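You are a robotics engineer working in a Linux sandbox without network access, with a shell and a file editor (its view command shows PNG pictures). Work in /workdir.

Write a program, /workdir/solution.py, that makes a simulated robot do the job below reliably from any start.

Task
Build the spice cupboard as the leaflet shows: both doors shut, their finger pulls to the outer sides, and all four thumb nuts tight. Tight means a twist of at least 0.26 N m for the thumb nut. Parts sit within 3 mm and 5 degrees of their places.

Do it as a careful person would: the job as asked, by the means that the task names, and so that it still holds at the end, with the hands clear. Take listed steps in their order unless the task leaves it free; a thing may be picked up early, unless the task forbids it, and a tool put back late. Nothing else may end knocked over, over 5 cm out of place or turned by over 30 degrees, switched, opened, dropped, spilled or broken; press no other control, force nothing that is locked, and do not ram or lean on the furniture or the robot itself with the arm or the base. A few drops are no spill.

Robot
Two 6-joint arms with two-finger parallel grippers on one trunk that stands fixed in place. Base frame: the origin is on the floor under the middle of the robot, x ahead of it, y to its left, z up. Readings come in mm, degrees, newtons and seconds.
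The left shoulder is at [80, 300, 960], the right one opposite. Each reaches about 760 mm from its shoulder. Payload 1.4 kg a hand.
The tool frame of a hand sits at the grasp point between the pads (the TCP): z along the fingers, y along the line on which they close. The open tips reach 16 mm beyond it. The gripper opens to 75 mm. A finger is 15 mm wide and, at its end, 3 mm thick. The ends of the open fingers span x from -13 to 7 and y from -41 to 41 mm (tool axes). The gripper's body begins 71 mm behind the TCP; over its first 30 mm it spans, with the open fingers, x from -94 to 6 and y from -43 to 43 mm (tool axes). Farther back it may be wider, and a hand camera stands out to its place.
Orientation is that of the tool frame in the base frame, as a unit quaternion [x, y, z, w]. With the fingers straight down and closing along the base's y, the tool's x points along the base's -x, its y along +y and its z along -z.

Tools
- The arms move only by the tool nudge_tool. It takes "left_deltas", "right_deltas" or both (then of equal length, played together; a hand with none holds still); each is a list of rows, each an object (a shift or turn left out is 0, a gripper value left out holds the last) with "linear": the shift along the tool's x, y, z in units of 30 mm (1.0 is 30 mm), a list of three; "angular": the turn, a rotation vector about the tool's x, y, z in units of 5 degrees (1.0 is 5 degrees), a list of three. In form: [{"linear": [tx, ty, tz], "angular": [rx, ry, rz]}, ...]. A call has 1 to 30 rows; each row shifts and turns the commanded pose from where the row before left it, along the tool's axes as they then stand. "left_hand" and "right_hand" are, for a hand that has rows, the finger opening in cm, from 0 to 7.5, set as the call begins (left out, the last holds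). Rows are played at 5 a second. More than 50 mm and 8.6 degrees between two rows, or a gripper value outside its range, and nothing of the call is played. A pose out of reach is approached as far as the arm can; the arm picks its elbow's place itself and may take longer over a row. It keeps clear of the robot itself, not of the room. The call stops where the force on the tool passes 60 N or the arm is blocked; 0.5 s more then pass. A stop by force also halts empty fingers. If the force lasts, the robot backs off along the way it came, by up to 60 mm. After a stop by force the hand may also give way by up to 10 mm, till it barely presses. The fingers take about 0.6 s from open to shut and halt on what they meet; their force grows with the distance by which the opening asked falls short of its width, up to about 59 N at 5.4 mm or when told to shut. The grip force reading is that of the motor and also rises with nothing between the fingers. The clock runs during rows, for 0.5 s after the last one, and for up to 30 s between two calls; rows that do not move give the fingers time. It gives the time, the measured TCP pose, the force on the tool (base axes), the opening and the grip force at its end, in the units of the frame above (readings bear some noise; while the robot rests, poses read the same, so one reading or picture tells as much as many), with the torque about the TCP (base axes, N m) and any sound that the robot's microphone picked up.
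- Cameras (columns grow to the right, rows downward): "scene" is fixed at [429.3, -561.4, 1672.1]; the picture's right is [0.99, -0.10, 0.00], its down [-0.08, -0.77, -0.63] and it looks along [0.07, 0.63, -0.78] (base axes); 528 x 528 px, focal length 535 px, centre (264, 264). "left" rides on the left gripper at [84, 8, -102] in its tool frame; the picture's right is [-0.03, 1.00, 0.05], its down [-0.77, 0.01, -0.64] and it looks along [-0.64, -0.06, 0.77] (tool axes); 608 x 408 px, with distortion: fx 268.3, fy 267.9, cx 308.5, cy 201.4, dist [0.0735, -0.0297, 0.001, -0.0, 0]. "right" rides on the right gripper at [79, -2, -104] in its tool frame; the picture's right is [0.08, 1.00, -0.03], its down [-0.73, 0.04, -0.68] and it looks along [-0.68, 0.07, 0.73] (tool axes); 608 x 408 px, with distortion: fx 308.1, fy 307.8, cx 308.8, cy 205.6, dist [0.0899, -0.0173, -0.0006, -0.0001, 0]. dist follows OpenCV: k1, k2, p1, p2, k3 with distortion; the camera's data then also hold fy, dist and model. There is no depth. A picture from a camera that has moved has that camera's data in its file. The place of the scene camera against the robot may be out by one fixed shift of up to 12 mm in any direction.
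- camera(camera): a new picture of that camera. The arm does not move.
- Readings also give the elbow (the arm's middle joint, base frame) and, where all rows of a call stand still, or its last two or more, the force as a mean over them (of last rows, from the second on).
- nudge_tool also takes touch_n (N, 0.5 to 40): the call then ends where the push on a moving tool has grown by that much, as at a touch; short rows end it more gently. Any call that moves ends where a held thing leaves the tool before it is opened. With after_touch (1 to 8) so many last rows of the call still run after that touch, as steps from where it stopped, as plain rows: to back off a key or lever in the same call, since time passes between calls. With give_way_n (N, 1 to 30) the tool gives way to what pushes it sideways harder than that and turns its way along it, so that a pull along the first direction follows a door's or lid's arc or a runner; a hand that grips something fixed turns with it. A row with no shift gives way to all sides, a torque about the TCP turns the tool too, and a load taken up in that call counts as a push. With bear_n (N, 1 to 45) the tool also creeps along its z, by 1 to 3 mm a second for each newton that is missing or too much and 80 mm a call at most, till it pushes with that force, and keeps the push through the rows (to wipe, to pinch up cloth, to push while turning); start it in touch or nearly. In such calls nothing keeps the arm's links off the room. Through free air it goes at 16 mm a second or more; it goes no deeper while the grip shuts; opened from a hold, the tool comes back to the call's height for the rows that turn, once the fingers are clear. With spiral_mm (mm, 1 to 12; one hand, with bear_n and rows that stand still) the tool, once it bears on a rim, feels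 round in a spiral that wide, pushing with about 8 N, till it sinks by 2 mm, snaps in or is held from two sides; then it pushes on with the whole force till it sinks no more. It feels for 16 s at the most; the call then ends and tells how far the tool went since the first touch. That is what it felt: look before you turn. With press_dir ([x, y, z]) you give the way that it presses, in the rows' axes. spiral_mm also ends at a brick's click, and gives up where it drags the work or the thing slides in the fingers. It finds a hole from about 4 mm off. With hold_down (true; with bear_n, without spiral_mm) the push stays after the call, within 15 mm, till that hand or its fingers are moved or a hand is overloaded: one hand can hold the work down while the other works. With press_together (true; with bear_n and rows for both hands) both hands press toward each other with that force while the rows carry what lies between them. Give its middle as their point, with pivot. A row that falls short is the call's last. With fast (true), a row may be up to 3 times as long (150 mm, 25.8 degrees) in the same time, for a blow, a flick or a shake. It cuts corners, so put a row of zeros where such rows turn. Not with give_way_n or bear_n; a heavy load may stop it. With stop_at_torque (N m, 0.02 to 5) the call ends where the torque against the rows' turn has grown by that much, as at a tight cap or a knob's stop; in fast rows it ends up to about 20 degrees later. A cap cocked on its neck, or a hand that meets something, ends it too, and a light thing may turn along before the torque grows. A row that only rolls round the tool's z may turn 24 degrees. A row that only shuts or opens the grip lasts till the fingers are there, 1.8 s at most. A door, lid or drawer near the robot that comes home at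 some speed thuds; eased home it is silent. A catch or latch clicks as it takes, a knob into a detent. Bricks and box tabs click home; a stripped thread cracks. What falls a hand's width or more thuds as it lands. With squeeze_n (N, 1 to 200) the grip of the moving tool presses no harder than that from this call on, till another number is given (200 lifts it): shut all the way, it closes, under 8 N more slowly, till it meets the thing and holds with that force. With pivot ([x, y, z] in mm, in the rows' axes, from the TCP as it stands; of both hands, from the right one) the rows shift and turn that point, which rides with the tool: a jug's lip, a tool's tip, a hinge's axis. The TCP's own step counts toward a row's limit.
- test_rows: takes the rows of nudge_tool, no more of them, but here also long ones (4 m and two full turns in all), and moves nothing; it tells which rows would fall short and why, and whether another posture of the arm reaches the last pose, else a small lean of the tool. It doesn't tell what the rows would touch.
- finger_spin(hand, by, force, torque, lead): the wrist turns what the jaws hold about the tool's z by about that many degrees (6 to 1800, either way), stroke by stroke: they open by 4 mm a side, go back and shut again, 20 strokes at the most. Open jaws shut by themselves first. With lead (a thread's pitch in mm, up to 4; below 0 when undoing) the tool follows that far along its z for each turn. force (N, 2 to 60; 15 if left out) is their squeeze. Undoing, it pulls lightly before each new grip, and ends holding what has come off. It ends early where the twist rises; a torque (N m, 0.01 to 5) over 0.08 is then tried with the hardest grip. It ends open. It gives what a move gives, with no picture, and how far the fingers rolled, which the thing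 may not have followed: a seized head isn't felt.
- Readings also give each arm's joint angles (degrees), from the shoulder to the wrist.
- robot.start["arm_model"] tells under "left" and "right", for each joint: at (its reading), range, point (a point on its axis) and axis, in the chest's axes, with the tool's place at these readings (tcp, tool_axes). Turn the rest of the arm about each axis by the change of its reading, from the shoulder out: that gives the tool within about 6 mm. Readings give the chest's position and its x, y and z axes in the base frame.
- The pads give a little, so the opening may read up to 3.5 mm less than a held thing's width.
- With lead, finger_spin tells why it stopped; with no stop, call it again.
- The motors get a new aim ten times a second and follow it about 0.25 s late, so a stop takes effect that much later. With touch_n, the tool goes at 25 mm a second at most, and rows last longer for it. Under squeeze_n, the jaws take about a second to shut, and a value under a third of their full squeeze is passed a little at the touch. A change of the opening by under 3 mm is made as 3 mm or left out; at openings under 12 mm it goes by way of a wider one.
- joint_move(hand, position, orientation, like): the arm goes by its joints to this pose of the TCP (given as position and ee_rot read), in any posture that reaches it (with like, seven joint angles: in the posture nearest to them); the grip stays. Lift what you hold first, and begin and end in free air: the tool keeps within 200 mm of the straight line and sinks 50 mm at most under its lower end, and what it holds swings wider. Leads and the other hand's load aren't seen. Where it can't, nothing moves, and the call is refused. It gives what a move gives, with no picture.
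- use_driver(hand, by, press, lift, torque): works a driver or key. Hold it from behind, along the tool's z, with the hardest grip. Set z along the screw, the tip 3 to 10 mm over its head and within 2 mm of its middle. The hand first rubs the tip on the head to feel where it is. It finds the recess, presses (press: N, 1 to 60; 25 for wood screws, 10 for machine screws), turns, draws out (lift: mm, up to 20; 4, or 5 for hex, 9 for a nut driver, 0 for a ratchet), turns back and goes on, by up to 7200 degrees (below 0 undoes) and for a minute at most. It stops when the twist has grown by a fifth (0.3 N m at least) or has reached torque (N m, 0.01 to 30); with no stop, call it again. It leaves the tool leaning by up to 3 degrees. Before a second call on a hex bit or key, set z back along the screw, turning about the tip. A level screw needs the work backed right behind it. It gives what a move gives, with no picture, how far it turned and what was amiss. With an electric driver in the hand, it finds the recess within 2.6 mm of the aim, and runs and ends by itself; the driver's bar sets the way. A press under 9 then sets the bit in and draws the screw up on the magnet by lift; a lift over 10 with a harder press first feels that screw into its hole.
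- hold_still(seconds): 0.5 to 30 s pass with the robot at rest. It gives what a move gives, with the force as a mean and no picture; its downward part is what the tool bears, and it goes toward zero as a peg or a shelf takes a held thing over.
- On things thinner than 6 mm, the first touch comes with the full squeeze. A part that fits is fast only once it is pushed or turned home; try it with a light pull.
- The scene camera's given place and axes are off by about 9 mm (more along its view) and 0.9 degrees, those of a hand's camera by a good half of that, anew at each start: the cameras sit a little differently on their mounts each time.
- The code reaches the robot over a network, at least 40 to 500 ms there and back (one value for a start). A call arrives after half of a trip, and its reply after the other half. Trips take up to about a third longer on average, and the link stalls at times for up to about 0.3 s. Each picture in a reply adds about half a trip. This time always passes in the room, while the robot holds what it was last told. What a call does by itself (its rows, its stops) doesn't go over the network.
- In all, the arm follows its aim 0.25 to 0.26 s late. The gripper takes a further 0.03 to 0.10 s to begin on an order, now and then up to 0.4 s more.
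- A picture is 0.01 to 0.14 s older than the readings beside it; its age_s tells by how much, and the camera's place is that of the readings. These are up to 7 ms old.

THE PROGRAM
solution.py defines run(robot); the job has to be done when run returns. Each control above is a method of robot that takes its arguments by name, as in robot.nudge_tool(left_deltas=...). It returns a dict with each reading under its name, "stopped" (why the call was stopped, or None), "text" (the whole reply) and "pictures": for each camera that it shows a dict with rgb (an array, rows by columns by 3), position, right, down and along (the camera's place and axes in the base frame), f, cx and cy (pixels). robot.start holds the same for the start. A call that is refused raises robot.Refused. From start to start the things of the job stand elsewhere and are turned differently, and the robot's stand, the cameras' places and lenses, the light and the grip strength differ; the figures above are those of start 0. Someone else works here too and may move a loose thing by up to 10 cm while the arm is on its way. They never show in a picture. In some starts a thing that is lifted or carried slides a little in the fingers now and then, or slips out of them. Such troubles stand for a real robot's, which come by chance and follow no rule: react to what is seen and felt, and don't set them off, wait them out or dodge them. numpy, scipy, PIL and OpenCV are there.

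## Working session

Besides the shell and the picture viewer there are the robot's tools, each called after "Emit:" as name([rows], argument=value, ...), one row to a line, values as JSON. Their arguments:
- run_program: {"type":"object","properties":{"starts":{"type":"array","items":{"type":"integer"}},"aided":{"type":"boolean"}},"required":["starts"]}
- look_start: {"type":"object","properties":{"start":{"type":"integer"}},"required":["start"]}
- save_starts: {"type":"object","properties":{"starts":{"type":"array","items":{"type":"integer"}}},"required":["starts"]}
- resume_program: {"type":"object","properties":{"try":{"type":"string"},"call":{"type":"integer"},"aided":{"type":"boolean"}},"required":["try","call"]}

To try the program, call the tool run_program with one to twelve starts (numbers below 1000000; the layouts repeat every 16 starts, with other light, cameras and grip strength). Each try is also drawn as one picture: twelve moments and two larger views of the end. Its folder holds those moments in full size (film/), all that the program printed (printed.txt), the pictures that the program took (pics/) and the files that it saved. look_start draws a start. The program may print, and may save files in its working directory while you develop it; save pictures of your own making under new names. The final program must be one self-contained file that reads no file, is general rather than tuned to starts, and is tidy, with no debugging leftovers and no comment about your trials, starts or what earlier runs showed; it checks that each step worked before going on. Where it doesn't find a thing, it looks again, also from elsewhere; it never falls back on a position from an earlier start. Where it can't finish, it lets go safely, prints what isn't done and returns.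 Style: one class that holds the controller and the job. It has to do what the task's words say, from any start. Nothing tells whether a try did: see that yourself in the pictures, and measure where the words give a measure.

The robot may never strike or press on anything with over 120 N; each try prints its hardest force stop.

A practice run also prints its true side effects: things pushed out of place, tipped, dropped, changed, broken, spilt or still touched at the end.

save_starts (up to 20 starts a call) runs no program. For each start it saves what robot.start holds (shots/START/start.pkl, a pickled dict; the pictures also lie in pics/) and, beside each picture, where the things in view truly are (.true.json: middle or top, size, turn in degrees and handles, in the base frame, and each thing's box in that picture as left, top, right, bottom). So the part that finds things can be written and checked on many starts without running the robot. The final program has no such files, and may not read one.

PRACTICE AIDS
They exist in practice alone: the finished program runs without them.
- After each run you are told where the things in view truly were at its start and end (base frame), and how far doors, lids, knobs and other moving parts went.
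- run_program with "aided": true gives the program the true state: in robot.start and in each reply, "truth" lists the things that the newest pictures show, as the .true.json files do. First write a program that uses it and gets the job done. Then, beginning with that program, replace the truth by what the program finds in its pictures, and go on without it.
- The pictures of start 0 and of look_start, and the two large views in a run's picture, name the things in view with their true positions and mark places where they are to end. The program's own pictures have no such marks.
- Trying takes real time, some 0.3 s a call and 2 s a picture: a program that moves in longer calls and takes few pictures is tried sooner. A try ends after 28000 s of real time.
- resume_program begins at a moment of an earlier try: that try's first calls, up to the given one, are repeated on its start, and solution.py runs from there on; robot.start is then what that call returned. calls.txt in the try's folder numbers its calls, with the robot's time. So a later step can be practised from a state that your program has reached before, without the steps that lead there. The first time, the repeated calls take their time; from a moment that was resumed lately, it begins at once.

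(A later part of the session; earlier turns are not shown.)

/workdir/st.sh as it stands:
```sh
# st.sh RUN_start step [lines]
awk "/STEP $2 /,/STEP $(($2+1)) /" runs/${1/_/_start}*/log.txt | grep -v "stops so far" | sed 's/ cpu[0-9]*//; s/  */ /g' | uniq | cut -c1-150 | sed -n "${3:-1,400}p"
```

```bash
cd /workdir && python sm.py 020 | sed 's/| [0-6][a-z]*@[0-9]* [^|{]*//g'
```

```text
020_start100 | 7tra@327 l+6 e5 m0.1 | 8she@363 r e10 m0.3 | 9lon@395 l > e3 e7 minf {458 long plank has not stayed at its p} l {465 long plank is out of reach} r {484 long plank has moved away} r e5 m0.1 | 10sho@526 l > e8 m0.1 | 11sho@568 l e8 m0.1 | 12doo@599 l > > e6 <shut -1.1> m0.6 | 13doo@661 l e7 <shut 0.7> m0.3 | 14top@700 r-6 e7 m0.3 | 15rai@736 l+12 e10 m0.2 | 16nut@769 l e7 m0.7 <tight 6.8 0.12> <tight 7.0 0.17> <tight 7.3 0.55> | 17nut@967 r e7 m0.6 <tight 7.0 0.09> <tight 7.3 0.60> | 18nut@1157 r e9 m0.7 <tight 7.1 0.13> !1292:stopped <tight 7.5 0.53> | 19nut@1310 r e9 m0.6 <tight 7.0 0.12> <tight 7.4 0.56> T[94,0,4] <door 0.5> <door 0.4> END [1472 3482s cpu222]
020_start104 | 7tra@288 l-12 <hover True 6> e1 e2 e2 e2 <hover True 6> e11 m2.4 l {398 track is out of reach} m1.8 l {408 track is out of reach} m2.8 l {418 track is out of reach} m2.4 l {428 track is out of reach} m2.5 l {438 track is out of reach} 
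   RuntimeError: the track is out of reach END [438 994s cpu145]
020_start105 | 7tra@279 l !295:stopped {295 track has slipped out of fingers} l <slid 7> e7 m0.5 | 8she@344 l e8 m0.5 | 9lon@371 l > > > e1 e9 m0.1 | 10sho@442 l > > e8 m0.2 | 11sho@488 l e7 m0.1 | 12doo@523 l > > e8 <shut -1.3> m0.4 | 13doo@583 l e6 <shut 0.2> m0.0 | 14top@614 r+12 > > e5 m0.4 | 15rai@676 l-12 <slid 7> e-6 e-8 <hover True 5> <hover True 7> e-2 <hover True 5> e-2 e-4 <hover True 6> e-2 e-4 <hover True 6> e5 <feel 5> m0.8 | 16nut@872 l e3 e2 e3 e3 e3 e2 e8 m0.3 <tight 6.0 0.57> | 17nut@1116 r e2 e8 m0.2 <tight 5.2 0.58> T[-32,222,1] | 18nut@1263 r e11 m0.1 !1350:stopped <tight 6.8 0.57> T[94,14,4] | 19nut@1369 r e8 m0.3 !1457:stopped <tight 6.0 0.57> T[62,237,4] <door 0.2> <door 0.1> END [1491 3515s cpu246]
020_start106 | 7tra@292 l-24 l-18 > e12 <hover True 16> <slid 13> e8 m0.2 | 8she@442 r r e8 m0.5 | 9lon@495 l > e12 <feel 5> m0.3 | 10sho@547 l > e8 m0.0 | 11sho@586 l e12 m0.0 | 12doo@616 l > > e8 <shut -1.6> m0.1 | 13doo@677 l e7 <shut 1.9> m0.5 | 14top@709 r > > e11 m0.5 | 15rai@769 r-6 e7 m0.2 | 16nut@802 l e8 m0.5 <tight 5.2 0.09> <tight 6.9 0.12> <tight 7.1 0.60> | 17nut@1024 r e8 m0.6 <tight 7.0 0.12> <tight 7.3 0.59> T[24,251,0] | 18nut@1176 r {1183 nut has moved away} r e11 m0.7 <tight 7.1 0.61> T[106,-10,3] | 19nut@1309 r e8 m0.8 <tight 7.3 0.60> T[129,242,3] <door 0.3> <door 0.4> END [1428 3313s cpu231]
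020_start96 | 7tra@328 l+6 e7 <feel 7> <feel 6> m0.2 | 8she@373 l !383:stopped {383 shelf has slipped out of fingers} l e7 m0.4 | 9lon@420 l > e3 e5 minf {486 long plank has not stayed at its p} l {493 long plank is out of reach} l {499 long plank is out of reach} l {505 long plank is out of reach} l {511 long plank is out of reach} 
   RuntimeError: the long plank is out of reach END [511 1267s cpu137]
020_start97 {298 post has not stayed at its place} {351 no post was found} r > > e8 m0.7 {527 no post was found} {573 no post was found} {619 no post was found} l {631 post is out of reach} {683 no post was found} 
   RuntimeError: no post was found END [683 1469s cpu137]
020_start98 | 7tra@303 l-12 l-18 > <hover True 5> <slid 7> e6 m0.1 | 8she@438 l l-12 e8 m0.4 | 9lon@487 l > > e8 m0.1 | 10sho@541 l > e5 m0.2 | 11sho@582 l e11 m0.2 | 12doo@610 l > > e6 <shut -2.0> m0.7 | 13doo@667 l e7 <shut 0.7> m0.1 | 14top@698 r-12 e7 m0.6 | 15rai@739 l {749 rail has moved away} l e10 m0.4 | 16nut@790 l e8 m0.1 <tight 5.2 0.52> | 17nut@896 r e2 e6 m0.3 <tight 5.5 0.69> T[-25,232,0] | 18nut@1056 r e7 m0.2 !1135:stopped <tight 5.5 0.55> | 19nut@1148 r e10 m0.2 <tight 5.2 0.52> T[72,242,3] <door 0.3> <door 0.4> END [1265 3259s cpu217]
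020_start99 | 7tra@304 l-18 l {364 track is out of reach} l {431 track is out of reach} {480 no track was found} l {542 track is out of reach} l {613 track is out of reach} 
   RuntimeError: the track is out of reach END [613 1556s cpu153]
```

```bash
cd /workdir && sh st.sh 020_96 9 | tail -n +14 | head -75
```

```text
[436 1118s] look right long plank 0.96/207 0.79/3847 1.00/452
[438 1126s] settle [-18.1 -29.5 4. ] [-0.2 -1.6 -0.8] -> 0.87
[439 1126s] look right long plank 1.00/207 0.82/3649 1.00/524
[440 1130s] settle [-17.2 -25.9 1.6] -> 1.26
[441 1130s] look right long plank 0.97/207 0.86/3335 1.00/538
[442 1134s] settle [-1.3 0.6 -1.9] -> 0.39
[443 1135s] gripped 59.1 60.06397342213379 [ 0.38 0. -0.1 -0. -0. 0. ]
[445 1139s] WAY right 2.88630410505092 0.0 52.15737396886078 6.102330890411132
[447 1142s] look right 0.76/1559
[449 1147s] look left long plank 0.85/235 0.76/3001 0.93/830
[449 1147s] watch [3.79 1.21 0.88] [0.3 0.42 0.29] moved [-0.32 0.61 0.36] [0.12 0.61 0.14]
[452 1157s] settle [-2.2 -0.4 11.7] [ 0.9 1. -3.9] [-0.5 0.2 -3.9] -> 0.99
[453 1161s] settle [-0.5 0.5 31.2] -> 1.97
[454 1161s] WIDER 0.53 0.62
[454 1161s] look right 0.53/976
[456 1166s] look left long plank 1.00/235 0.79/1560 0.88/755
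[456 1166s] watch [0.38 0.46 0.3 ] [0.24 0.15 0.13] moved [ 0.39 -0.67 0.51] [ 0.39 -0.67 0.27]
[460 1179s] settle [0.4 0.1 3. ] [0.4 0.5 1. ] [-0.8 -0.4 -3.8] [ 0.2 0.1 -2. ] -> 0.51
[460 1179s] REPORT hover long plank [ 0.14 0.1 63.14 0.15 0.04 -0.02] F [0.5, 0.1, -0.7] open 59.1
[462 1184s] look left long plank 0.97/235 0.67/1580 0.90/837
[462 1184s] REPORT ENTRY 0 2.8 long plank [ 1.27 -0.82 56.85 0.29 -0.33 -0.22] F [0.6, 0.2, 0.0] open 59.1
[464 1188s] settle [ 1.4 0.3 -2.9] -> 1.17
[465 1188s] WIDER 0.50 0.78
[465 1188s] look right 0.78/1319
[466 1188s] look left long plank 1.00/235 0.74/1567 0.91/754
[470 1202s] settle [0.8 0.6 1.3] [-0.1 0.6 1.2] [-0.4 -0.8 -0.8] [-0.3 1.2 0.7] -> 1.63
[470 1202s] REPORT hover long plank [ 0.57 -0.69 64.9 0.21 -0.11 -0.09] F [1.3, 1.4, -1.3] open 59.1
[472 1207s] look left long plank 0.97/235 0.71/1597 0.93/857
[472 1207s] REPORT ENTRY 1 5.2 long plank [ 0.08 -1.18 54.28 0.37 -0.35 -0.24] F [-1.0, -0.4, -0.4] open 59.1
[473 1210s] HEIGHT 53.4397301807505 52.15737396886078
[473 1210s] REPORT down long plank [ 0.42 -1.65 53.1 0.18 -0.04 -0.19] F [1.1, 0.2, -0.8] open 59.1
[477 1215s] WIDER 0.58 0.70
[477 1215s] look left long plank 0.97/235 0.58/1787 0.42/956X
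[478 1215s] WIDER 0.47 0.51
[478 1215s] look right long plank 0.99/204 0.47/3782 0.34/436X
[478 1215s] REPORT SEAT False 1.98 long plank [ 0. -0. 0. 0. 0. 0.] F [0.8, 0.2, 1.0] open 5.7
[480 1218s] WIDER 0.62 0.62
[480 1218s] look left long plank 1.00/235 0.62/3408 * 0.44/891X
[480 1218s] watch [1.98 0.76 0.89] [1.98 0.76 0.89] moved [-0. 0. 0.] [-0. -0. 0.]
[482 1224s] WIDER 0.61 0.62
[482 1224s] look right long plank 0.68/175 0.61/4432 0.27/233X
[482 1224s] watch [1.98 0.76 0.89] [1.98 0.76 0.89] moved [-0. 0. 0.] [-0. 0. 0.]
[482 1224s] REPORT SEAT False 1.98 long plank [0. 0. 0. 0. 0. 0.] F [-1.9, -0.1, -0.1] open 5.7
[484 1229s] WIDER 0.47 0.48
[484 1229s] look left long plank 0.91/235 0.47/4456 0.25/1118X
[484 1229s] watch [1.98 0.76 0.89] [1.98 0.76 0.89] moved [-0. -0. 0.] [-0. 0. 0.]
[486 1231s] WIDER 0.59 0.62
[486 1231s] look right long plank 0.74/175 0.59/4309 0.41/397X
[486 1231s] watch [1.98 0.76 0.89] [1.98 0.76 0.89] moved [-0. 0. 0.] [-0. -0. 0.]
[486 1231s] REPORT SEAT False 1.98 long plank [0. 0. 0. 0. 0. 0.] F [1.0, -0.1, -0.2] open 5.7
[486 1231s] MISFIT long plank inf
[486 1231s] TROUBLE the long plank has not stayed at its place
[489 1238s] WIDER 0.50 0.49
[489 1238s] look left 0.96/235 0.50/6520
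[491 1240s] look left 0.78/235 0.69/4766
[493 1244s] look left 1.00/235 0.69/10470
[493 1244s] locate long plank 0.74/0.68 [526. 130. 5.]
[493 1244s] locate long plank 0.74/0.65 [538. 79. 5.]
[493 1244s] PLAN long plank left inf 0 0.0
[493 1244s] TROUBLE the long plank is out of reach
[495 1247s] look left 0.92/235 0.71/9074
[497 1249s] WIDER 0.62 0.64
[497 1249s] look left 0.87/235 0.62/6576
[499 1250s] WIDER 0.53 0.54
[499 1250s] look left 1.00/235 0.53/5306
[499 1250s] locate long plank 0.79/0.58 [525. 133. 7.]
[499 1250s] locate long plank 0.63/0.70 [537. 83. 5.]
[499 1250s] PLAN long plank left inf 0 0.0
[499 1250s] TROUBLE the long plank is out of reach
[501 1253s] look left 1.00/235 0.75/7568
[503 1256s] look left 1.00/235 0.71/9106
[505 1259s] WIDER 0.65 0.65
[505 1259s] look left 0.74/235 0.65/6544
[505 1259s] locate long plank 0.92/0.63 [536. 87. 5.]
[505 1259s] locate long plank 0.74/0.65 [542. 63. 6.]
```

```bash
cd /workdir && cat sv.py; sed -n 1,156p src/00_head.py | sed -n 1,75p; grep -n "FITS" -A14 src/07_holds.py | head -60
```

```text
"""sv.py RUN id[:x:y:w] ... : overlays of snapshots"""
import sys;sys.path.insert(0,'dev')
from hooks import *
ims=[];run=None;raw=False
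for a in sys.argv[1:]:
    if a=='raw':raw=not raw;continue
    if '_' in a:run=a.replace('_','_start') if 'start' not in a else a;continue
    n,*crop=map(int,a.split(':'));c=load(glob.glob(f'runs/{run}*/s{n:04d}.pkl')[0]);v=c.views[-1]
    im=np.ascontiguousarray(draw(c,v,[] if raw else c.bodies+c.racks+(c.arms[v.camera].fingers if v.camera in SIDE else []),z=480/crop[2] if crop else 1,crop=crop,gamma=.8))
    cv2.putText(im,f'{run} {n} {v.camera}',(4,14),0,.45,(255,255,0));ims.append(im)
save(ims,nc=3 if len(ims)!=4 else 2)
"""Builds the spice cupboard with two soft arms.

All parts are tracked by matching the edges of their models to the pictures. One Kalman filter
holds their poses together with the errors of both arms and of all cameras. A planner picks hand and
grasp and, where needed, passes a part from hand to hand. While one hand fits a part, the camera of
the other one watches. Lengths are in mm, angles in rad.
"""
import itertools
from types import SimpleNamespace as Record

import cv2
import numpy as np
from scipy.optimize import least_squares
from scipy.spatial import ConvexHull
from scipy.spatial.transform import Rotation

DEG = np.pi / 180
UP = np.array([0.0, 0.0, 1.0])
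SIDE = {"left": 1.0, "right": -1.0}
OTHER = {"left": "right", "right": "left"}


# ---------------------------------------------------------------- rigid motions

def turn(axis, angle):
    angle = np.asarray(angle, float)
    T = np.tile(np.eye(4), angle.shape + (1, 1))
    i, j = (axis + 1) % 3, (axis + 2) % 3
    T[..., i, i] = T[..., j, j] = np.cos(angle)
    T[..., j, i] = np.sin(angle)
    T[..., i, j] = -T[..., j, i]
    return T


def shift(x, y, z):
    x, y, z = np.broadcast_arrays(x, y, z)
    T = np.tile(np.eye(4), x.shape + (1, 1))
    T[..., 0, 3], T[..., 1, 3], T[..., 2, 3] = x, y, z
    return T


def inverse(T):
    out = np.array(T)
    out[..., :3, :3] = np.swapaxes(T[..., :3, :3], -1, -2)
    out[..., :3, 3:] = -out[..., :3, :3] @ T[..., :3, 3:]
    return out


def carry(T, points):
    """The points (n, 3) moved by one or many poses."""
    return np.asarray(points) @ np.swapaxes(T[..., :3, :3], -1, -2) + T[..., None, :3, 3]


def motion(six):
    """A pose from a shift and a rotation vector."""
    T = shift(*six[:3])
    T[:3, :3] = cv2.Rodrigues(np.array(six[3:], float))[0]
    return T


def six_of(T):
    return np.r_[T[:3, 3], Rotation.from_matrix(T[:3, :3]).as_rotvec()]


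def twists(T):
    """Columns: the world twists of small shifts along and turns about a frame's axes."""
    R = T[:3, :3]
    x, y, z = T[:3, 3]
    out = np.zeros((6, 6))
    out[:3, :3] = out[3:, 3:] = R
    out[:3, 3:] = np.array([[0, -z, y], [z, 0, -x], [-y, x, 0]]) @ R
    return out


def unit(v):
60:FITS = {
61-    "post": fitting(ROD_TOP, [(0, 0, 0)], 70),
62-    "long plank": fitting(POST_TOP, both(lambda b: (0, 112 * b, 0)), POST_TOP, 6, 25),
63-    "short plank": fitting(POST_TOP, both(lambda b: (0, 42 * b, 0)), POST_TOP, 6, 25),
64-    "track": fitting(POST_TOP, both(lambda b: (0, 112 * b, 0)), 15, 30, 6),
65-    "shelf": fitting(POST_TOP, both(lambda b: (0, 120 * b, 0)), 0, 12, 25),
66-    "door": fitting(12, both(lambda b: (0, 58 * b, 0))),
67-    "top": fitting(ROD_TOP, corners(lambda a, b: (ROD_X * a, ROD_Y * b, 0)), 20, 6, 35),
68-    "rail": fitting(ROD_TOP, both(lambda b: (-1.5, ROD_Y * b, 0)), 10, 24, 16),
69-    "nut": fitting(ROD_TOP, [(0, 0, 0)]),
70-}
71-
72-
73-def walls(z):
74-    return [("long plank", shift(ROD_X, 0, z))] + both(lambda b: ("short plank", shift(0, -ROD_Y * b, z) @ turn(2, np.pi / 2)))
```

```bash
cd /workdir && python sv.py 020_96 462 465 472 477 raw 472 477; sed -n 1,59p src/07_holds.py; sed -n 73,90p src/07_holds.py
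```

```text
# ---------------------------------------------------------------- how parts are held and where they go

def spread(limit, step):
    return np.arange(-limit, limit + 1, step)


def hold(edge, depth, width, offsets=(0,), tilts=spread(60, 10), sides=(0, np.pi), past=0.0, lean=0, cost=0.0, fits=True):
    """Pinches along x over an edge that runs along y, at several offsets along it and tilts in its plane.

    Where the part lies loose, the fingers may lean across the edge; it turns as they shut.
    """
    pinch = np.array([[0, 1, 0, 0], [1, 0, 0, 0], [0, 0, -1, 8.5 - past], [0, 0, 0, 1.0]])
    return [dict(foot=edge @ shift(0, offset, -depth), depth=depth, width=width, lean=lean, fits=fits,
                 rest=shift(0, 0, 7.5 * (np.cos(tilt) + abs(np.sin(tilt)))) @ turn(2, side) @ turn(0, tilt) @ pinch,
                 cost=cost + (offset / 80) ** 2 + 0.5 * tilt ** 2)
            for side in sides for offset in offsets for tilt in np.multiply(tilts, DEG)]


def plank_holds(half, depths, offsets):
    over = [hold(shift(0, 0, PLANK), depth, 10, offsets, sides=(0,), cost=k) for k, depth in enumerate(depths)]
    return (sum(over, []) + hold(shift(0, half, 31) @ turn(0, -np.pi / 2), 20, 10, (0,), FEW_TILTS, fits=False, cost=half / 60)
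            + hold(shift(5, 0, 31) @ SIDEWAYS, 8.5, PLANK, offsets[2:-2], spread(45, 15), cost=0.7))


def board_holds(back, half):
    edges = both(lambda b: shift(0, half * b, 5) @ turn(2, b * np.pi / 2)) + [shift(back, y, 5) for y in (-60, 0, 60)]
    return sum((hold(edge @ SIDEWAYS, 28, BOARD, tilts=FEW_TILTS, lean=36, fits=False, cost=1.0) for edge in edges), [])


FEW_TILTS = spread(60, 20)
HOLDS = {
    "post": sum((hold(shift(0, 0, POST), depth, 24, (0,), np.r_[-90:-20:10, 30:100:10], (0,), past=8.5) for depth in (26, 50, 80)), [])
    + hold(shift(0, 0, POST), 100, 24, (0,), (-90, 90), (0,), fits=False, cost=1.0),
    "long plank": plank_holds(112.5, (24,), spread(90, 30)),
    "short plank": plank_holds(42.5, (16, 10), spread(36, 12)),
    "track": hold(shift(0, 0, 12), 9.5, 16.6, spread(90, 30), sides=(0,), lean=12)
    + hold(shift(0, 0, 12), 9.5, 16.6, spread(90, 45), spread(20, 10), (0,), lean=24, fits=False, cost=0.5),
    "shelf": hold(shift(-35, 0, 26), 13, 5, spread(81, 27), lean=18) + board_holds(55, 125),
    "door": hold(shift(0, 0, DOOR), 22, 4, spread(45, 15))
    + sum(both(lambda b: hold(shift(0, 58.75 * b, 65) @ turn(0, -b * np.pi / 2), 22, 4, (-35, 35), FEW_TILTS, fits=False)), []),
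    "top": hold(shift(-64, 0, 26), 13, 5, spread(66, 22), lean=42) + board_holds(68, 138),
    "rail": hold(shift(12, 0, 28), 21, SHEET, spread(66, 22), lean=48)
    + hold(shift(12, 0, 28), 15, SHEET, spread(66, 33), FEW_TILTS, lean=48, cost=1.0)
    + hold(shift(-13.5, 0, 1.5) @ inverse(SIDEWAYS), 18, SHEET, spread(90, 45), FEW_TILTS, fits=False, cost=0.5),
    "nut": hold(shift(0, 0, NUT), 9.5, 25, tilts=spread(80, 10), sides=(0,))
    + hold(shift(12.5, 0, NUT / 2) @ SIDEWAYS, 10, NUT, tilts=spread(30, 30), fits=False, cost=1.0),
}
POST_TOP = POST - SEAT
# A nut starts this far over its seat and sinks 1 mm a turn. The twist to be read (N m) allows for the joints' friction.
THREAD, TIGHT, TIGHT_ENOUGH = 6.0, 0.52, 0.44


def fitting(entry, points, slide=0.0, lean=0, lean_cost=10.0):
    """The height at which a part engages, the points that do, how far it may slide home and how far lean."""
    return Record(entry=entry, points=np.array(points, float), slide=slide, lean=lean, lean_cost=lean_cost)


def walls(z):
    return [("long plank", shift(ROD_X, 0, z))] + both(lambda b: ("short plank", shift(0, -ROD_Y * b, z) @ turn(2, np.pi / 2)))


STEPS = (corners(lambda a, b: ("post", shift(ROD_X * a, ROD_Y * b, -SEAT)))
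         + walls(0) + [("track", shift(-ROD_X, 0, 0)), ("shelf", shift(0, 0, PLANK))] + walls(PLANK + BOARD)
         + both(lambda b: ("door", shift(3.2 * b - ROD_X, -54 * b, SHEET) @ turn(2, np.pi * (b > 0))))
         + [("top", shift(0, 0, POST_TOP)), ("rail", shift(ROD_X + 1.5, 0, POST_TOP + BOARD))]
         + corners(lambda a, b: ("nut", shift(ROD_X * a, ROD_Y * b, POST_TOP + BOARD + SHEET * (a > 0) + THREAD))))
SLIP = (5, 0.5, 5, 0.5, 12, 0.5)
# How far a part may have moved unnoticed (mm and degrees), and how much better a picture must then fit.
DOUBTS = {"held": [((0.8, 0.5, 0.8, 0.5, 1, 0.5), 1.5), ((4, 0.5, 4, 0.5, 4, 0.5), 4), ((9, 1.5, 9, 1.5, 8, 1.5), 7)],
          "placed": [((0.7, 0.7, 3, 1, 1, 4), 3), ((2, 2, 15, 3, 3, 8), 8)],
          "loose": [((4, 4, 2, 1, 1, 3), 3)], "racked": [((2, 4, 1, 0.2, 0.3, 1.5), 3)]}
PASS_COST = 2.0
HANDY = 545.0
DOOR_AJAR = 10.0
SEAT_LIMITS = np.array([2.8, 2.3, 2.0])
```

View /workdir/v/a.png

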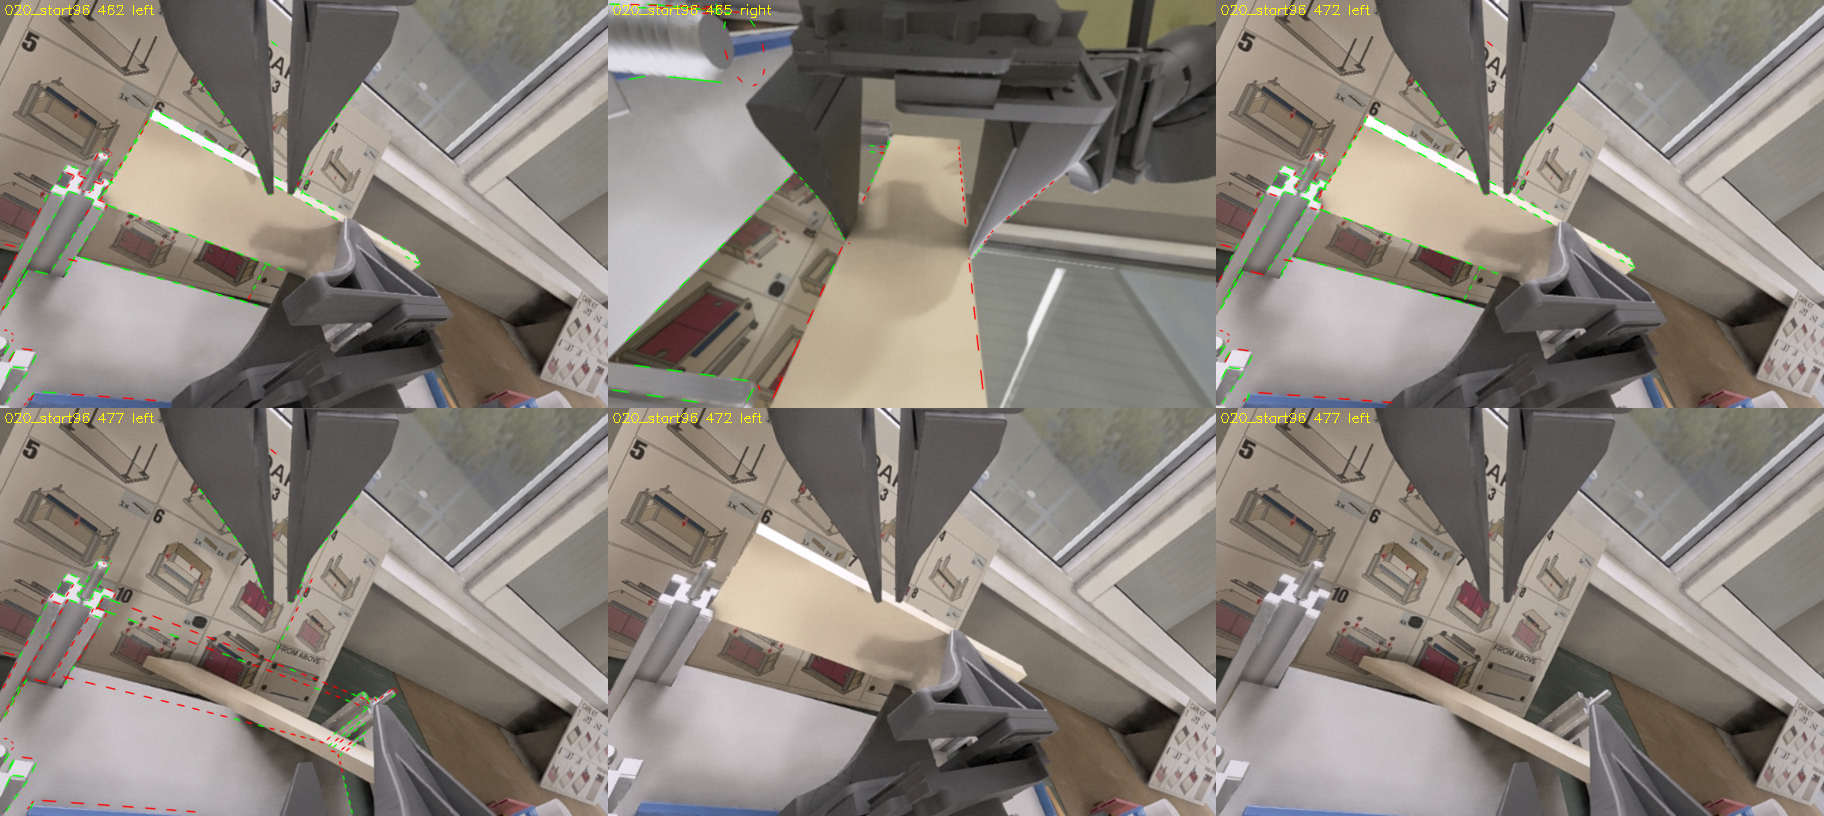

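```bash
cd /workdir && cat src/40_plan.py; for d in runs/01[6-9]_* runs/020_*; do awk -v d=${d#runs/} '/STEP/{s=$5} /WAY/{e=$8;l=$7} /REPORT down (long|short)/{printf "%s s%s end%.0f o%.0f |", d,s,e,$NF} END{print ""}' $d/log.txt; done | sed 's/[0-9]*_start[0-9]* //2g' | cut -c1-170
```

```text
    # ------------------------------------------------------------ planning

    @staticmethod
    def twins(part):
        """The turns that leave a part the same."""
        n = SYMMETRY.get(part.kind, 1)
        return turn(2, np.arange(n) * 2 * np.pi / n)

    def grasps(self, part):
        """All ways to hold a part, and which pairs of them let the left hand pass it to the right."""
        if part.kind not in self.holds:
            twins = self.twins(part)
            holds = HOLDS[part.kind] * len(twins)
            g = self.holds[part.kind] = Record(**{key: np.array([h[key] for h in holds]) for key in holds[0]})
            g.foot = twins.repeat(len(holds) // len(twins), 0) @ self.sized(g.foot)
            g.tools, g.width, g.depth = g.foot @ g.rest, g.width * self.scale, g.depth * self.scale
            g.pairs = self.passable(part, "left", g.tools, g.width)
        return self.holds[part.kind]

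    def strain(self, hand, tools, openings, obstacles, slack=0.0):
        """A cost for each row of tool poses that grows near joint limits and obstacles; infinite beyond."""
        q, room = self.reach(hand, tools)
        room = room.min(1) + slack * DEG
        gap = np.where(room > 0, 5.0, -1.0)
        for k, opening in itertools.product(range(tools.shape[1]), np.unique(openings)):
            rows = np.flatnonzero((gap > 0) & (openings == opening))
            gap[rows] = np.minimum(gap[rows], slack + self.clearance(hand, q[rows, k], opening, obstacles, most=5.0))
        return np.where(gap > 0, (1 - room / (12 * DEG)).clip(0) + 0.8 * (1 - gap / 5) + 0.5 * q[:, 0, 0] ** 4, np.inf)

    @staticmethod
    def leans(limit):
        return sorted(spread(limit, 6) * DEG, key=abs)

    def leaning(self, part, k, lean):
        """For grasps with leaning fingers: the tool's pose, its opening, and how much of the edge it gets."""
        g, side = self.grasps(part), np.copysign(1, lean)
        near = 6 * max(0, 1 - abs(lean) / (45 * DEG))
        opening = g.width[k] * np.cos(lean) + g.depth[k] * abs(np.sin(lean)) + near + 6
        slanted = shift(side * g.width[k] / 2, 0, 0) @ turn(1, lean) @ shift(side * (near - opening / 2), 0, 0)
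        return (self.where(part) @ g.foot[k] @ slanted @ g.rest[k], opening,
                g.depth[k] * np.cos(lean) - g.width[k] * abs(np.sin(lean)))

    def picks(self, hand, part, wanted):
        """For each wanted grasp: the cost of taking the part with it, and how far the fingers must lean."""
        g, obstacles = self.grasps(part), self.obstacles(part)
        if part.kind != "track":
            obstacles += [(planes + (0, 0, 0, 2), tips) for planes, tips in self.blocks(part)]
        cost, leans = np.full(len(wanted), np.inf), np.zeros(len(wanted))
        for lean in self.leans(g.lean.max()):
            rows = np.flatnonzero(wanted & (cost > 12 * lean ** 2) & (abs(lean) / DEG < g.lean + 1))
            tools, openings, bite = self.leaning(part, rows, lean)
            tools = shift(0, 0, min(2.0, 7 * abs(lean))) @ tools
            way = np.stack([tools, tools @ shift(0, 0, -20), tools @ shift(0, 0, -45), shift(0, 0, 26) @ tools], 1)
            new = self.strain(hand, way, openings, obstacles) + 12 * lean ** 2 + 15 / bite - 15 / g.depth[rows]
            better = new < cost[rows]
            cost[rows[better]], leans[rows[better]] = new[better], lean
        return cost, leans

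    def raised(self, part, place, height, lean=0.0):
        """The part's pose so far over its place, leaning about the edge that is then the lowest."""
        edge = self.sized(shift(part.shape.bounds[int(lean > 0), 0], 0, 0))
        centred = shift(-edge[0, 3] * (1 - np.cos(lean)) * (part.kind != "shelf"), 0, height)
        return self.where(self.base) @ self.sized(place) @ centred @ edge @ turn(1, lean) @ inverse(edge)

    def placings(self, hand, part, place, tools, widths, slack=0.0):
        """For each grasp: the cost of fitting the part with it, the lean, and the height of letting go."""
        fit = FITS[part.kind]
        entry = (fit.entry - place[2, 3]) * self.scale
        heights = np.r_[entry + 8, np.linspace(max(entry - 8, 0), 0, 2 + int(entry / 14))]
        cost, leans, ends = np.full(len(tools), np.inf), np.zeros(len(tools)), np.zeros(len(tools))
        obstacles = self.obstacles(part)
        stations = shift(0, (0, -DOOR_AJAR)[:1 + (part.kind == "door")], 0)
        for lean in self.leans(fit.lean):
            rows, worst = np.flatnonzero(cost > abs(lean) * fit.lean_cost), np.zeros(len(cost))
            for height in heights[:2 if lean and "plank" in part.kind else None]:
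                way = self.raised(part, place, height, lean) @ stations @ tools[rows, None]
                worst[rows] = np.maximum(worst[rows], self.strain(hand, way, widths[rows] + 7, obstacles, slack))
                rows = rows[worst[rows] < np.inf]
                if height < entry and height <= fit.slide * self.scale + 0.5:
                    new = worst[rows] + abs(lean) * fit.lean_cost + height / 25 + (height / 70) ** 2
                    better = new < cost[rows]
                    cost[rows[better]], leans[rows[better]], ends[rows[better]] = new[better], lean, height
        return cost, leans, ends

    def prospects(self, part, place):
        """For each hand and grasp, the cost of getting the part to its place, passing it on where that helps."""
        g, onward = self.grasps(part), {}
        for hand in SIDE:
            cost = np.full(len(g.cost), np.inf)
            cost[g.fits] = self.placings(hand, part, place, g.tools[g.fits], g.width[g.fits])[0]
            onward[hand] = g.cost + np.resize(cost.reshape(len(self.twins(part)), -1).min(0), len(cost))
        for hand, pairs in 3 * [("left", g.pairs), ("right", g.pairs.T)]:
            onward[hand] = np.minimum(onward[hand], np.where(pairs, onward[OTHER[hand]], np.inf).min(1) + PASS_COST + g.cost / 2)
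        return onward

    def best_pick(self, parts, onward=None):
        """The cheapest way to take one of these parts, given what each grasp costs from then on."""
        options, onward = [], onward or dict.fromkeys(SIDE, self.grasps(parts[0]).cost)
        for hand, part in itertools.product(SIDE, parts):
            picking, leans = self.picks(hand, part, onward[hand] < np.inf)
            x, y, _ = self.middle(part)
            total = picking + onward[hand] + abs(y) / 1000 - x / 50 * (part.kind == "long plank")
            k = total.argmin()
            sure = total[k] < np.inf and self.leaning(part, k, leans[k])[2] > 5 and all(b.parent is not part for b in self.bodies)
            options.append(Record(cost=total[k], hand=hand, part=part, k=k, lean=leans[k], sure=sure))
        return min(options, key=lambda option: option.cost + 10 * (not option.sure))

    def best_fit(self, hand, place):
        """How a hand best fits its load, held as it is."""
        part, twins = self.arms[hand].load, self.twins(self.arms[hand].load)
        cost, leans, ends = self.placings(hand, part, place, twins @ self.held(hand), np.full(len(twins), self.arms[hand].opening), 1.5)
        k = cost.argmin()
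        return Record(part=part, place=place, cost=cost[k], twin=twins[k], lean=leans[k], end=ends[k])

    def held(self, hand):
        """The tool's pose as seen from its load."""
        return inverse(self.where(self.arms[hand].load)) @ self.where(hand)

    def meeting_poses(self, part, count):
        """Poses of a part in the free air between the arms."""
        x, y, z, yaw, axis, tilt = self.rng.uniform((300, -110, 960, -np.pi, -np.pi, 0), (470, 110, 1140, np.pi, np.pi, 1.5), (count, 6)).T
        return shift(x, y, z) @ turn(2, axis) @ turn(1, tilt) @ turn(2, yaw) @ self.sized(shift(*-part.shape.middle))

    def passable(self, part, giver, tools, widths):
        """For each of the giver's grasps, those with which the other hand can take the part over."""
        g, poses = self.holds[part.kind], self.meeting_poses(part, 1500)
        able = [np.array([joint_room(backward(hand, poses @ tool)) > 10 * DEG for tool in choice], np.float32)
                for hand, choice in ((giver, tools), (OTHER[giver], g.tools))]
        good = able[0] @ able[1].T > 3
        for width in np.unique(g.width):
            balls = self.hand_beads(OTHER[giver], width + 12)
            good &= (g.width != width) | (self.gap(balls, g.tools, self.blocks(part, np.eye(4)), 1.0) > 0)
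            for row, tool, own in zip(good, tools, widths):
                k = np.flatnonzero(row & (g.width == width))
                row[k] = self.gap(balls, inverse(tool) @ g.tools[k], self.hand_blocks(giver, np.eye(4), own + 10), 6.0) > 5
        return good

    def meeting(self, giver, k):
        """The giver's joint angles for passing its load into this grasp, or None."""
        taker, part = OTHER[giver], self.arms[giver].load
        g, poses, obstacles = self.grasps(part), self.meeting_poses(part, 12000), self.obstacles()
        backs = shift(0, 0, (0, -25, -60))
        giving, room = self.reach(giver, poses[:, None] @ self.held(giver) @ backs)
        taking, other_room = self.reach(taker, poses[:, None] @ g.tools[k] @ backs)
        room = np.minimum(room, other_room).min(1)
        cost = effort(giving[:, 0], self.joints(giver)) / 1500 - room.clip(None, 16 * DEG) / (8 * DEG) - poses[:, 2, 2]
        opening = self.arms[giver].opening + 10
        for i in sorted(np.flatnonzero(room > 2 * DEG), key=cost.item)[:60]:
            if (self.clearance(giver, giving[i], opening, obstacles, part).min() > 15
                    and self.clearance(taker, taking[i], g.width[k] + 12, obstacles).min() > 15
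                    and self.clearance(taker, taking[i], g.width[k] + 12, self.arm_blocks(giver, giving[i, 0], opening)).min() > 3):
                return giving[i, 0]
        return None












018_start65 s4 end36 o64 |s5 end36 o64 |s6 end36 o10 |s9 end23 o10 |s10 end11 o10 |s11 end0 o10 |
018_start69 s4 end0 o9 |s5 end38 o62 |s6 end51 o10 |s9 end0 o10 |s10 end11 o9 |s11 end11 o9 |
018_start75 s4 end38 o62 |s5 end38 o9 |s6 end38 o9 |s9 end0 o9 |s10 end0 o9 |s11 end0 o9 |
018_start76 s4 end0 o9 |s5 end37 o59 |s6 end37 o60 |s9 end0 o9 |s10 end10 o59 |s11 end0 o9 |
018_start77 s4 end36 o9 |s5 end24 o58 |s6 end36 o58 |s9 end0 o9 |s10 end0 o9 |s11 end0 o9 |
018_start78 s4 end0 o9 |s5 end25 o9 |s6 end37 o9 |
019_start80 s4 end37 o59 |s5 end24 o59 |s6 end37 o9 |s9 end52 o59 |s10 end10 o59 |s11 end0 o9 |
019_start81 s4 end36 o64 |s5 end36 o64 |s6 end36 o10 |s9 end11 o10 |s10 end11 o10 |s11 end0 o10 |
019_start82 s4 end37 o59 |s5 end37 o59 |s6 end25 o9 |s9 end52 o9 |s10 end10 o59 |s11 end0 o8 |
019_start83 s4 end35 o58 |s5 end24 o58 |s6 end35 o58 |
019_start87 s4 end38 o62 |s5 end13 o61 |s6 end38 o9 |s9 end54 o62 |s10 end22 o9 |s11 end0 o9 |
019_start88 s4 end59 o8 |s5 end59 o8 |s6 end24 o8 |s9 end0 o8 |s10 end0 o8 |s11 end0 o8 |
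019_start90 s4 end36 o65 |s5 end61 o10 |s6 end24 o10 |
019_start95 s4 end49 o10 |s5 end36 o64 |s6 end36 o64 |s9 end0 o10 |s10 end12 o10 |s11 end0 o10 |
020_start100 s4 end36 o58 |s5 end72 o9 |s6 end36 o9 |s9 end51 o58 |s9 end51 o58 |s10 end10 o58 |s11 end0 o9 |
020_start104 s4 end35 o57 |s5 end59 o8 |s6 end24 o8 |
020_start105 s4 end35 o8 |s5 end24 o57 |s6 end71 o8 |s9 end0 o8 |s10 end0 o8 |s11 end10 o8 |
020_start106 s4 end36 o65 |s5 end61 o10 |s6 end24 o10 |s9 end12 o10 |s10 end12 o10 |s11 end0 o10 |
020_start96 s4 end37 o59 |s5 end24 o59 |s6 end24 o9 |s9 end52 o59 |

020_start98 s4 end37 o60 |s5 end37 o60 |s6 end25 o9 |s9 end0 o9 |s10 end10 o60 |s11 end0 o9 |
020_start99 s4 end35 o57 |s5 end24 o57 |s6 end35 o57 |
```

```bash
cd /workdir && sh st.sh 020_104 7 | grep -v "settle\|watch" | head -90
```

```text
[288 679s] STEP 7 track
[288 679s] DRAG [-40. 0.07 0. ] [29.42 29.42 29.42 29.42 29.42]
[290 686s] look left track 0.80/809 0.81/2066
[297 707s] WIDER 0.61 0.68
[297 707s] look left 0.93/196 0.61/3432
[299 710s] look left 1.00/196 0.65/3067
[301 711s] look left 1.00/196 0.80/3018
[301 711s] locate track 0.98/0.90 [614. 299. 1.]
[301 711s] locate track 0.90/0.82 [614. 335. 2.]
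[301 711s] PLAN track left 4.4554846152355845 117 -12.0
[303 714s] look left track 1.00/208 0.85/3710 * 0.74/1554
[306 722s] look left track 1.00/208 0.79/3309 * 0.71/1667
[308 726s] look left track 1.00/208 0.87/2920 * 0.77/2090
[311 735s] gripped 15.1 15.601558954216955 [-0.77 0. 0.01 0. -0. -0. ]
[312 736s] WAY left 0.18352147205460573 0.0 0.0 inf
[314 740s] look left 0.74/1489
[316 744s] look right track 1.00/179 0.83/2114 0.77/1803
[320 756s] WIDER 0.64 0.61
[320 756s] look left 0.64/2850
[322 759s] look right track 0.89/179 0.86/5862 * 0.77/274
[325 770s] look right track 1.00/179 0.91/3044 0.97/1804
[325 770s] NOTE hover True 6
[326 773s] WAY left 0.577437333199997 0.0 11.802100600257887 inf
[329 779s] look left 0.75/1772
[331 783s] look right track 0.96/179 0.85/4869 0.66/368
[334 791s] look left 0.72/2401
[336 794s] look right track 0.92/179 0.84/3369 0.62/143
[338 801s] REPORT hover track [ -0.12 -0.06 130.5 -0.1 -0.04 -0.02] F [0.3, -0.4, -0.4] open 14.6
[339 806s] REPORT ENTRY 0 1.0 track [ 2.72 -0.25 124.65 0.23 -1.5 0.04] F [-0.3, 0.4, 1.1] open 14.6
[342 810s] look left 0.68/2675
[343 810s] look right track 0.96/179 0.83/3304 0.78/168
[347 824s] REPORT hover track [ -0.8 0.06 130.43 -0.06 0.01 -0. ] F [0.2, -0.4, 0.0] open 14.6
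[348 828s] REPORT ENTRY 1 1.8 track [ 1.12 -0.89 124.14 0.04 -1. -0.1 ] F [-1.4, 1.0, -0.2] open 14.6
[351 833s] look left 0.70/2641
[353 837s] look right track 0.72/179 0.87/4383 0.74/443
[353 837s] REPORT hover track [ 0.68 -0.23 130.14 0. -0.22 -0.11] F [-0.8, 0.5, -0.2] open 14.6
[354 842s] REPORT ENTRY 2 2.5 track [ 2.14 -0.6 123.1 0.24 -1.12 -0.05] F [-1.5, 0.4, -1.6] open 14.6
[357 846s] look left 0.69/2958
[358 846s] look right track 0.84/179 0.89/4287 0.80/427
[360 854s] REPORT hover track [ -0.72 -0.82 128.68 -0.1 0.05 -0.07] F [-1.8, 0.5, -0.1] open 14.6
[362 858s] look right track 0.91/179 0.90/4247 * 0.79/439
[362 858s] REPORT ENTRY 3 1.9 track [ 1.18 -0.86 123.87 -0.15 -1.06 -1.19] F [1.0, 0.3, 1.2] open 14.6
[365 863s] look left 0.73/2793
[367 869s] look right track 0.95/179 0.83/4399 0.89/1417
[369 874s] look right track 1.00/179 0.83/5251 * 0.79/822
[369 874s] NOTE hover True 6
[370 877s] WAY left 1.239657867989576 0.0 11.80143324657449 5.360380892733281
[373 881s] look left 0.82/1702
[375 887s] look right track 0.86/179 0.82/4215 0.79/276
[379 898s] look left 0.70/2483
[381 904s] look right track 0.94/179 0.85/3808 0.97/948
[381 904s] REPORT hover track [ -0.13 0.34 129.7 -0.06 0.37 0.08] F [-0.4, 0.8, -0.6] open 14.6
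[383 908s] look right track 0.94/179 0.86/3678 0.97/834
[383 908s] REPORT ENTRY 0 11.0 track [ -0.58 -0.99 114.94 -0.02 -0.21 -0.29] F [0.9, -0.3, -0.6] open 14.6
[385 916s] HEIGHT 13.050169266582365 11.80143324657449
[385 916s] REPORT down track [ 0.62 -1.11 12.75 0.16 -0.65 -0.25] F [1.1, -1.5, -0.9] open 14.6
[389 921s] look left track 1.00/205 0.82/4947 0.34/780X
[390 921s] look right track 1.00/179 0.89/3452 0.52/638
[390 921s] REPORT SEAT False 1.87 track [ 0. -0. 0. 0. 0. 0.] F [1.6, -1.3, -0.3] open 22.6
[392 926s] look left track 1.00/195 0.87/2690 0.50/1440
[394 929s] look right track 1.00/179 0.84/4087 0.77/1923
[394 929s] REPORT SEAT True 0.60 track [-0.05 -0.05 -4.8 0.39 -0.29 0.45] F [-2.8, 1.3, 0.1] open 5.2
[396 934s] look left track 1.00/195 0.84/5200 * 0.23/1201X
[398 937s] look right track 0.96/180 0.82/4660 0.84/1366
[398 937s] REPORT SEAT True 0.47 track [ 0.41 0.1 -4.79 0.45 -0.84 -0.2 ] F [-0.9, 1.1, -0.7] open 5.2
[398 937s] MISFIT track 2.3949423713870055
[398 937s] PLAN track left inf 0 0.0
[398 937s] TROUBLE the track is out of reach
[399 937s] look left track 0.97/195 0.76/5198 0.18/1532X
[400 937s] look right track 0.96/180 0.82/4644 0.79/1393
[400 937s] REPORT SEAT True 0.44 track [-0.14 -0.03 -4. -0.08 0.31 -0.79] F [-0.9, 1.1, -0.7] open 5.2
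[402 940s] look left track 0.97/195 0.74/5878 * 0.26/955X
[404 944s] look right track 0.96/179 0.86/5259 0.63/701
[404 944s] REPORT SEAT True 0.30 track [-0.09 0.09 -4.05 -0.22 0.49 -0.89] F [-0.7, -0.2, -0.1] open 5.2
[406 950s] look left track 0.95/195 0.80/6226 0.54/1472
[408 953s] look right track 0.94/180 0.85/5114 0.72/1426
[408 953s] REPORT SEAT True 0.21 track [-0.32 -0.51 -3.52 -0.1 0.93 -0.43] F [1.1, -0.6, 0.5] open 5.2
[408 953s] MISFIT track 1.7620691368730552
[408 953s] PLAN track left inf 0 0.0
[408 953s] TROUBLE the track is out of reach
[409 953s] look left track 0.95/195 0.80/6180 0.53/1470
[410 953s] look right track 0.99/180 0.83/5102 0.62/1082
[410 953s] REPORT SEAT True 0.59 track [-0.29 0.26 -3.27 -0.49 0.46 -0.62] F [1.1, -0.6, 0.5] open 5.2
[412 957s] look left track 1.00/195 0.82/6107 0.59/1259
[414 961s] look right track 1.00/180 0.78/4948 0.46/2883
[414 961s] REPORT SEAT True 0.43 track [-1.17 1.04 -1.95 0.02 0.48 -0.24] F [-1.1, 0.8, -1.1] open 5.2
[416 963s] look left track 0.83/195 0.85/5378 0.39/1364X
[418 968s] look right track 0.95/180 0.83/5259 0.69/1720
[418 968s] REPORT SEAT True 0.31 track [ 0.75 0.32 -5.57 -0.11 0.43 -0.62] F [2.9, -1.2, -0.3] open 5.2
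[418 968s] MISFIT track 2.7853459249827193
```

```bash
cd /workdir && python sv.py 020_104 390 394 398 raw 389 394 396
```

```text
(no output)
```

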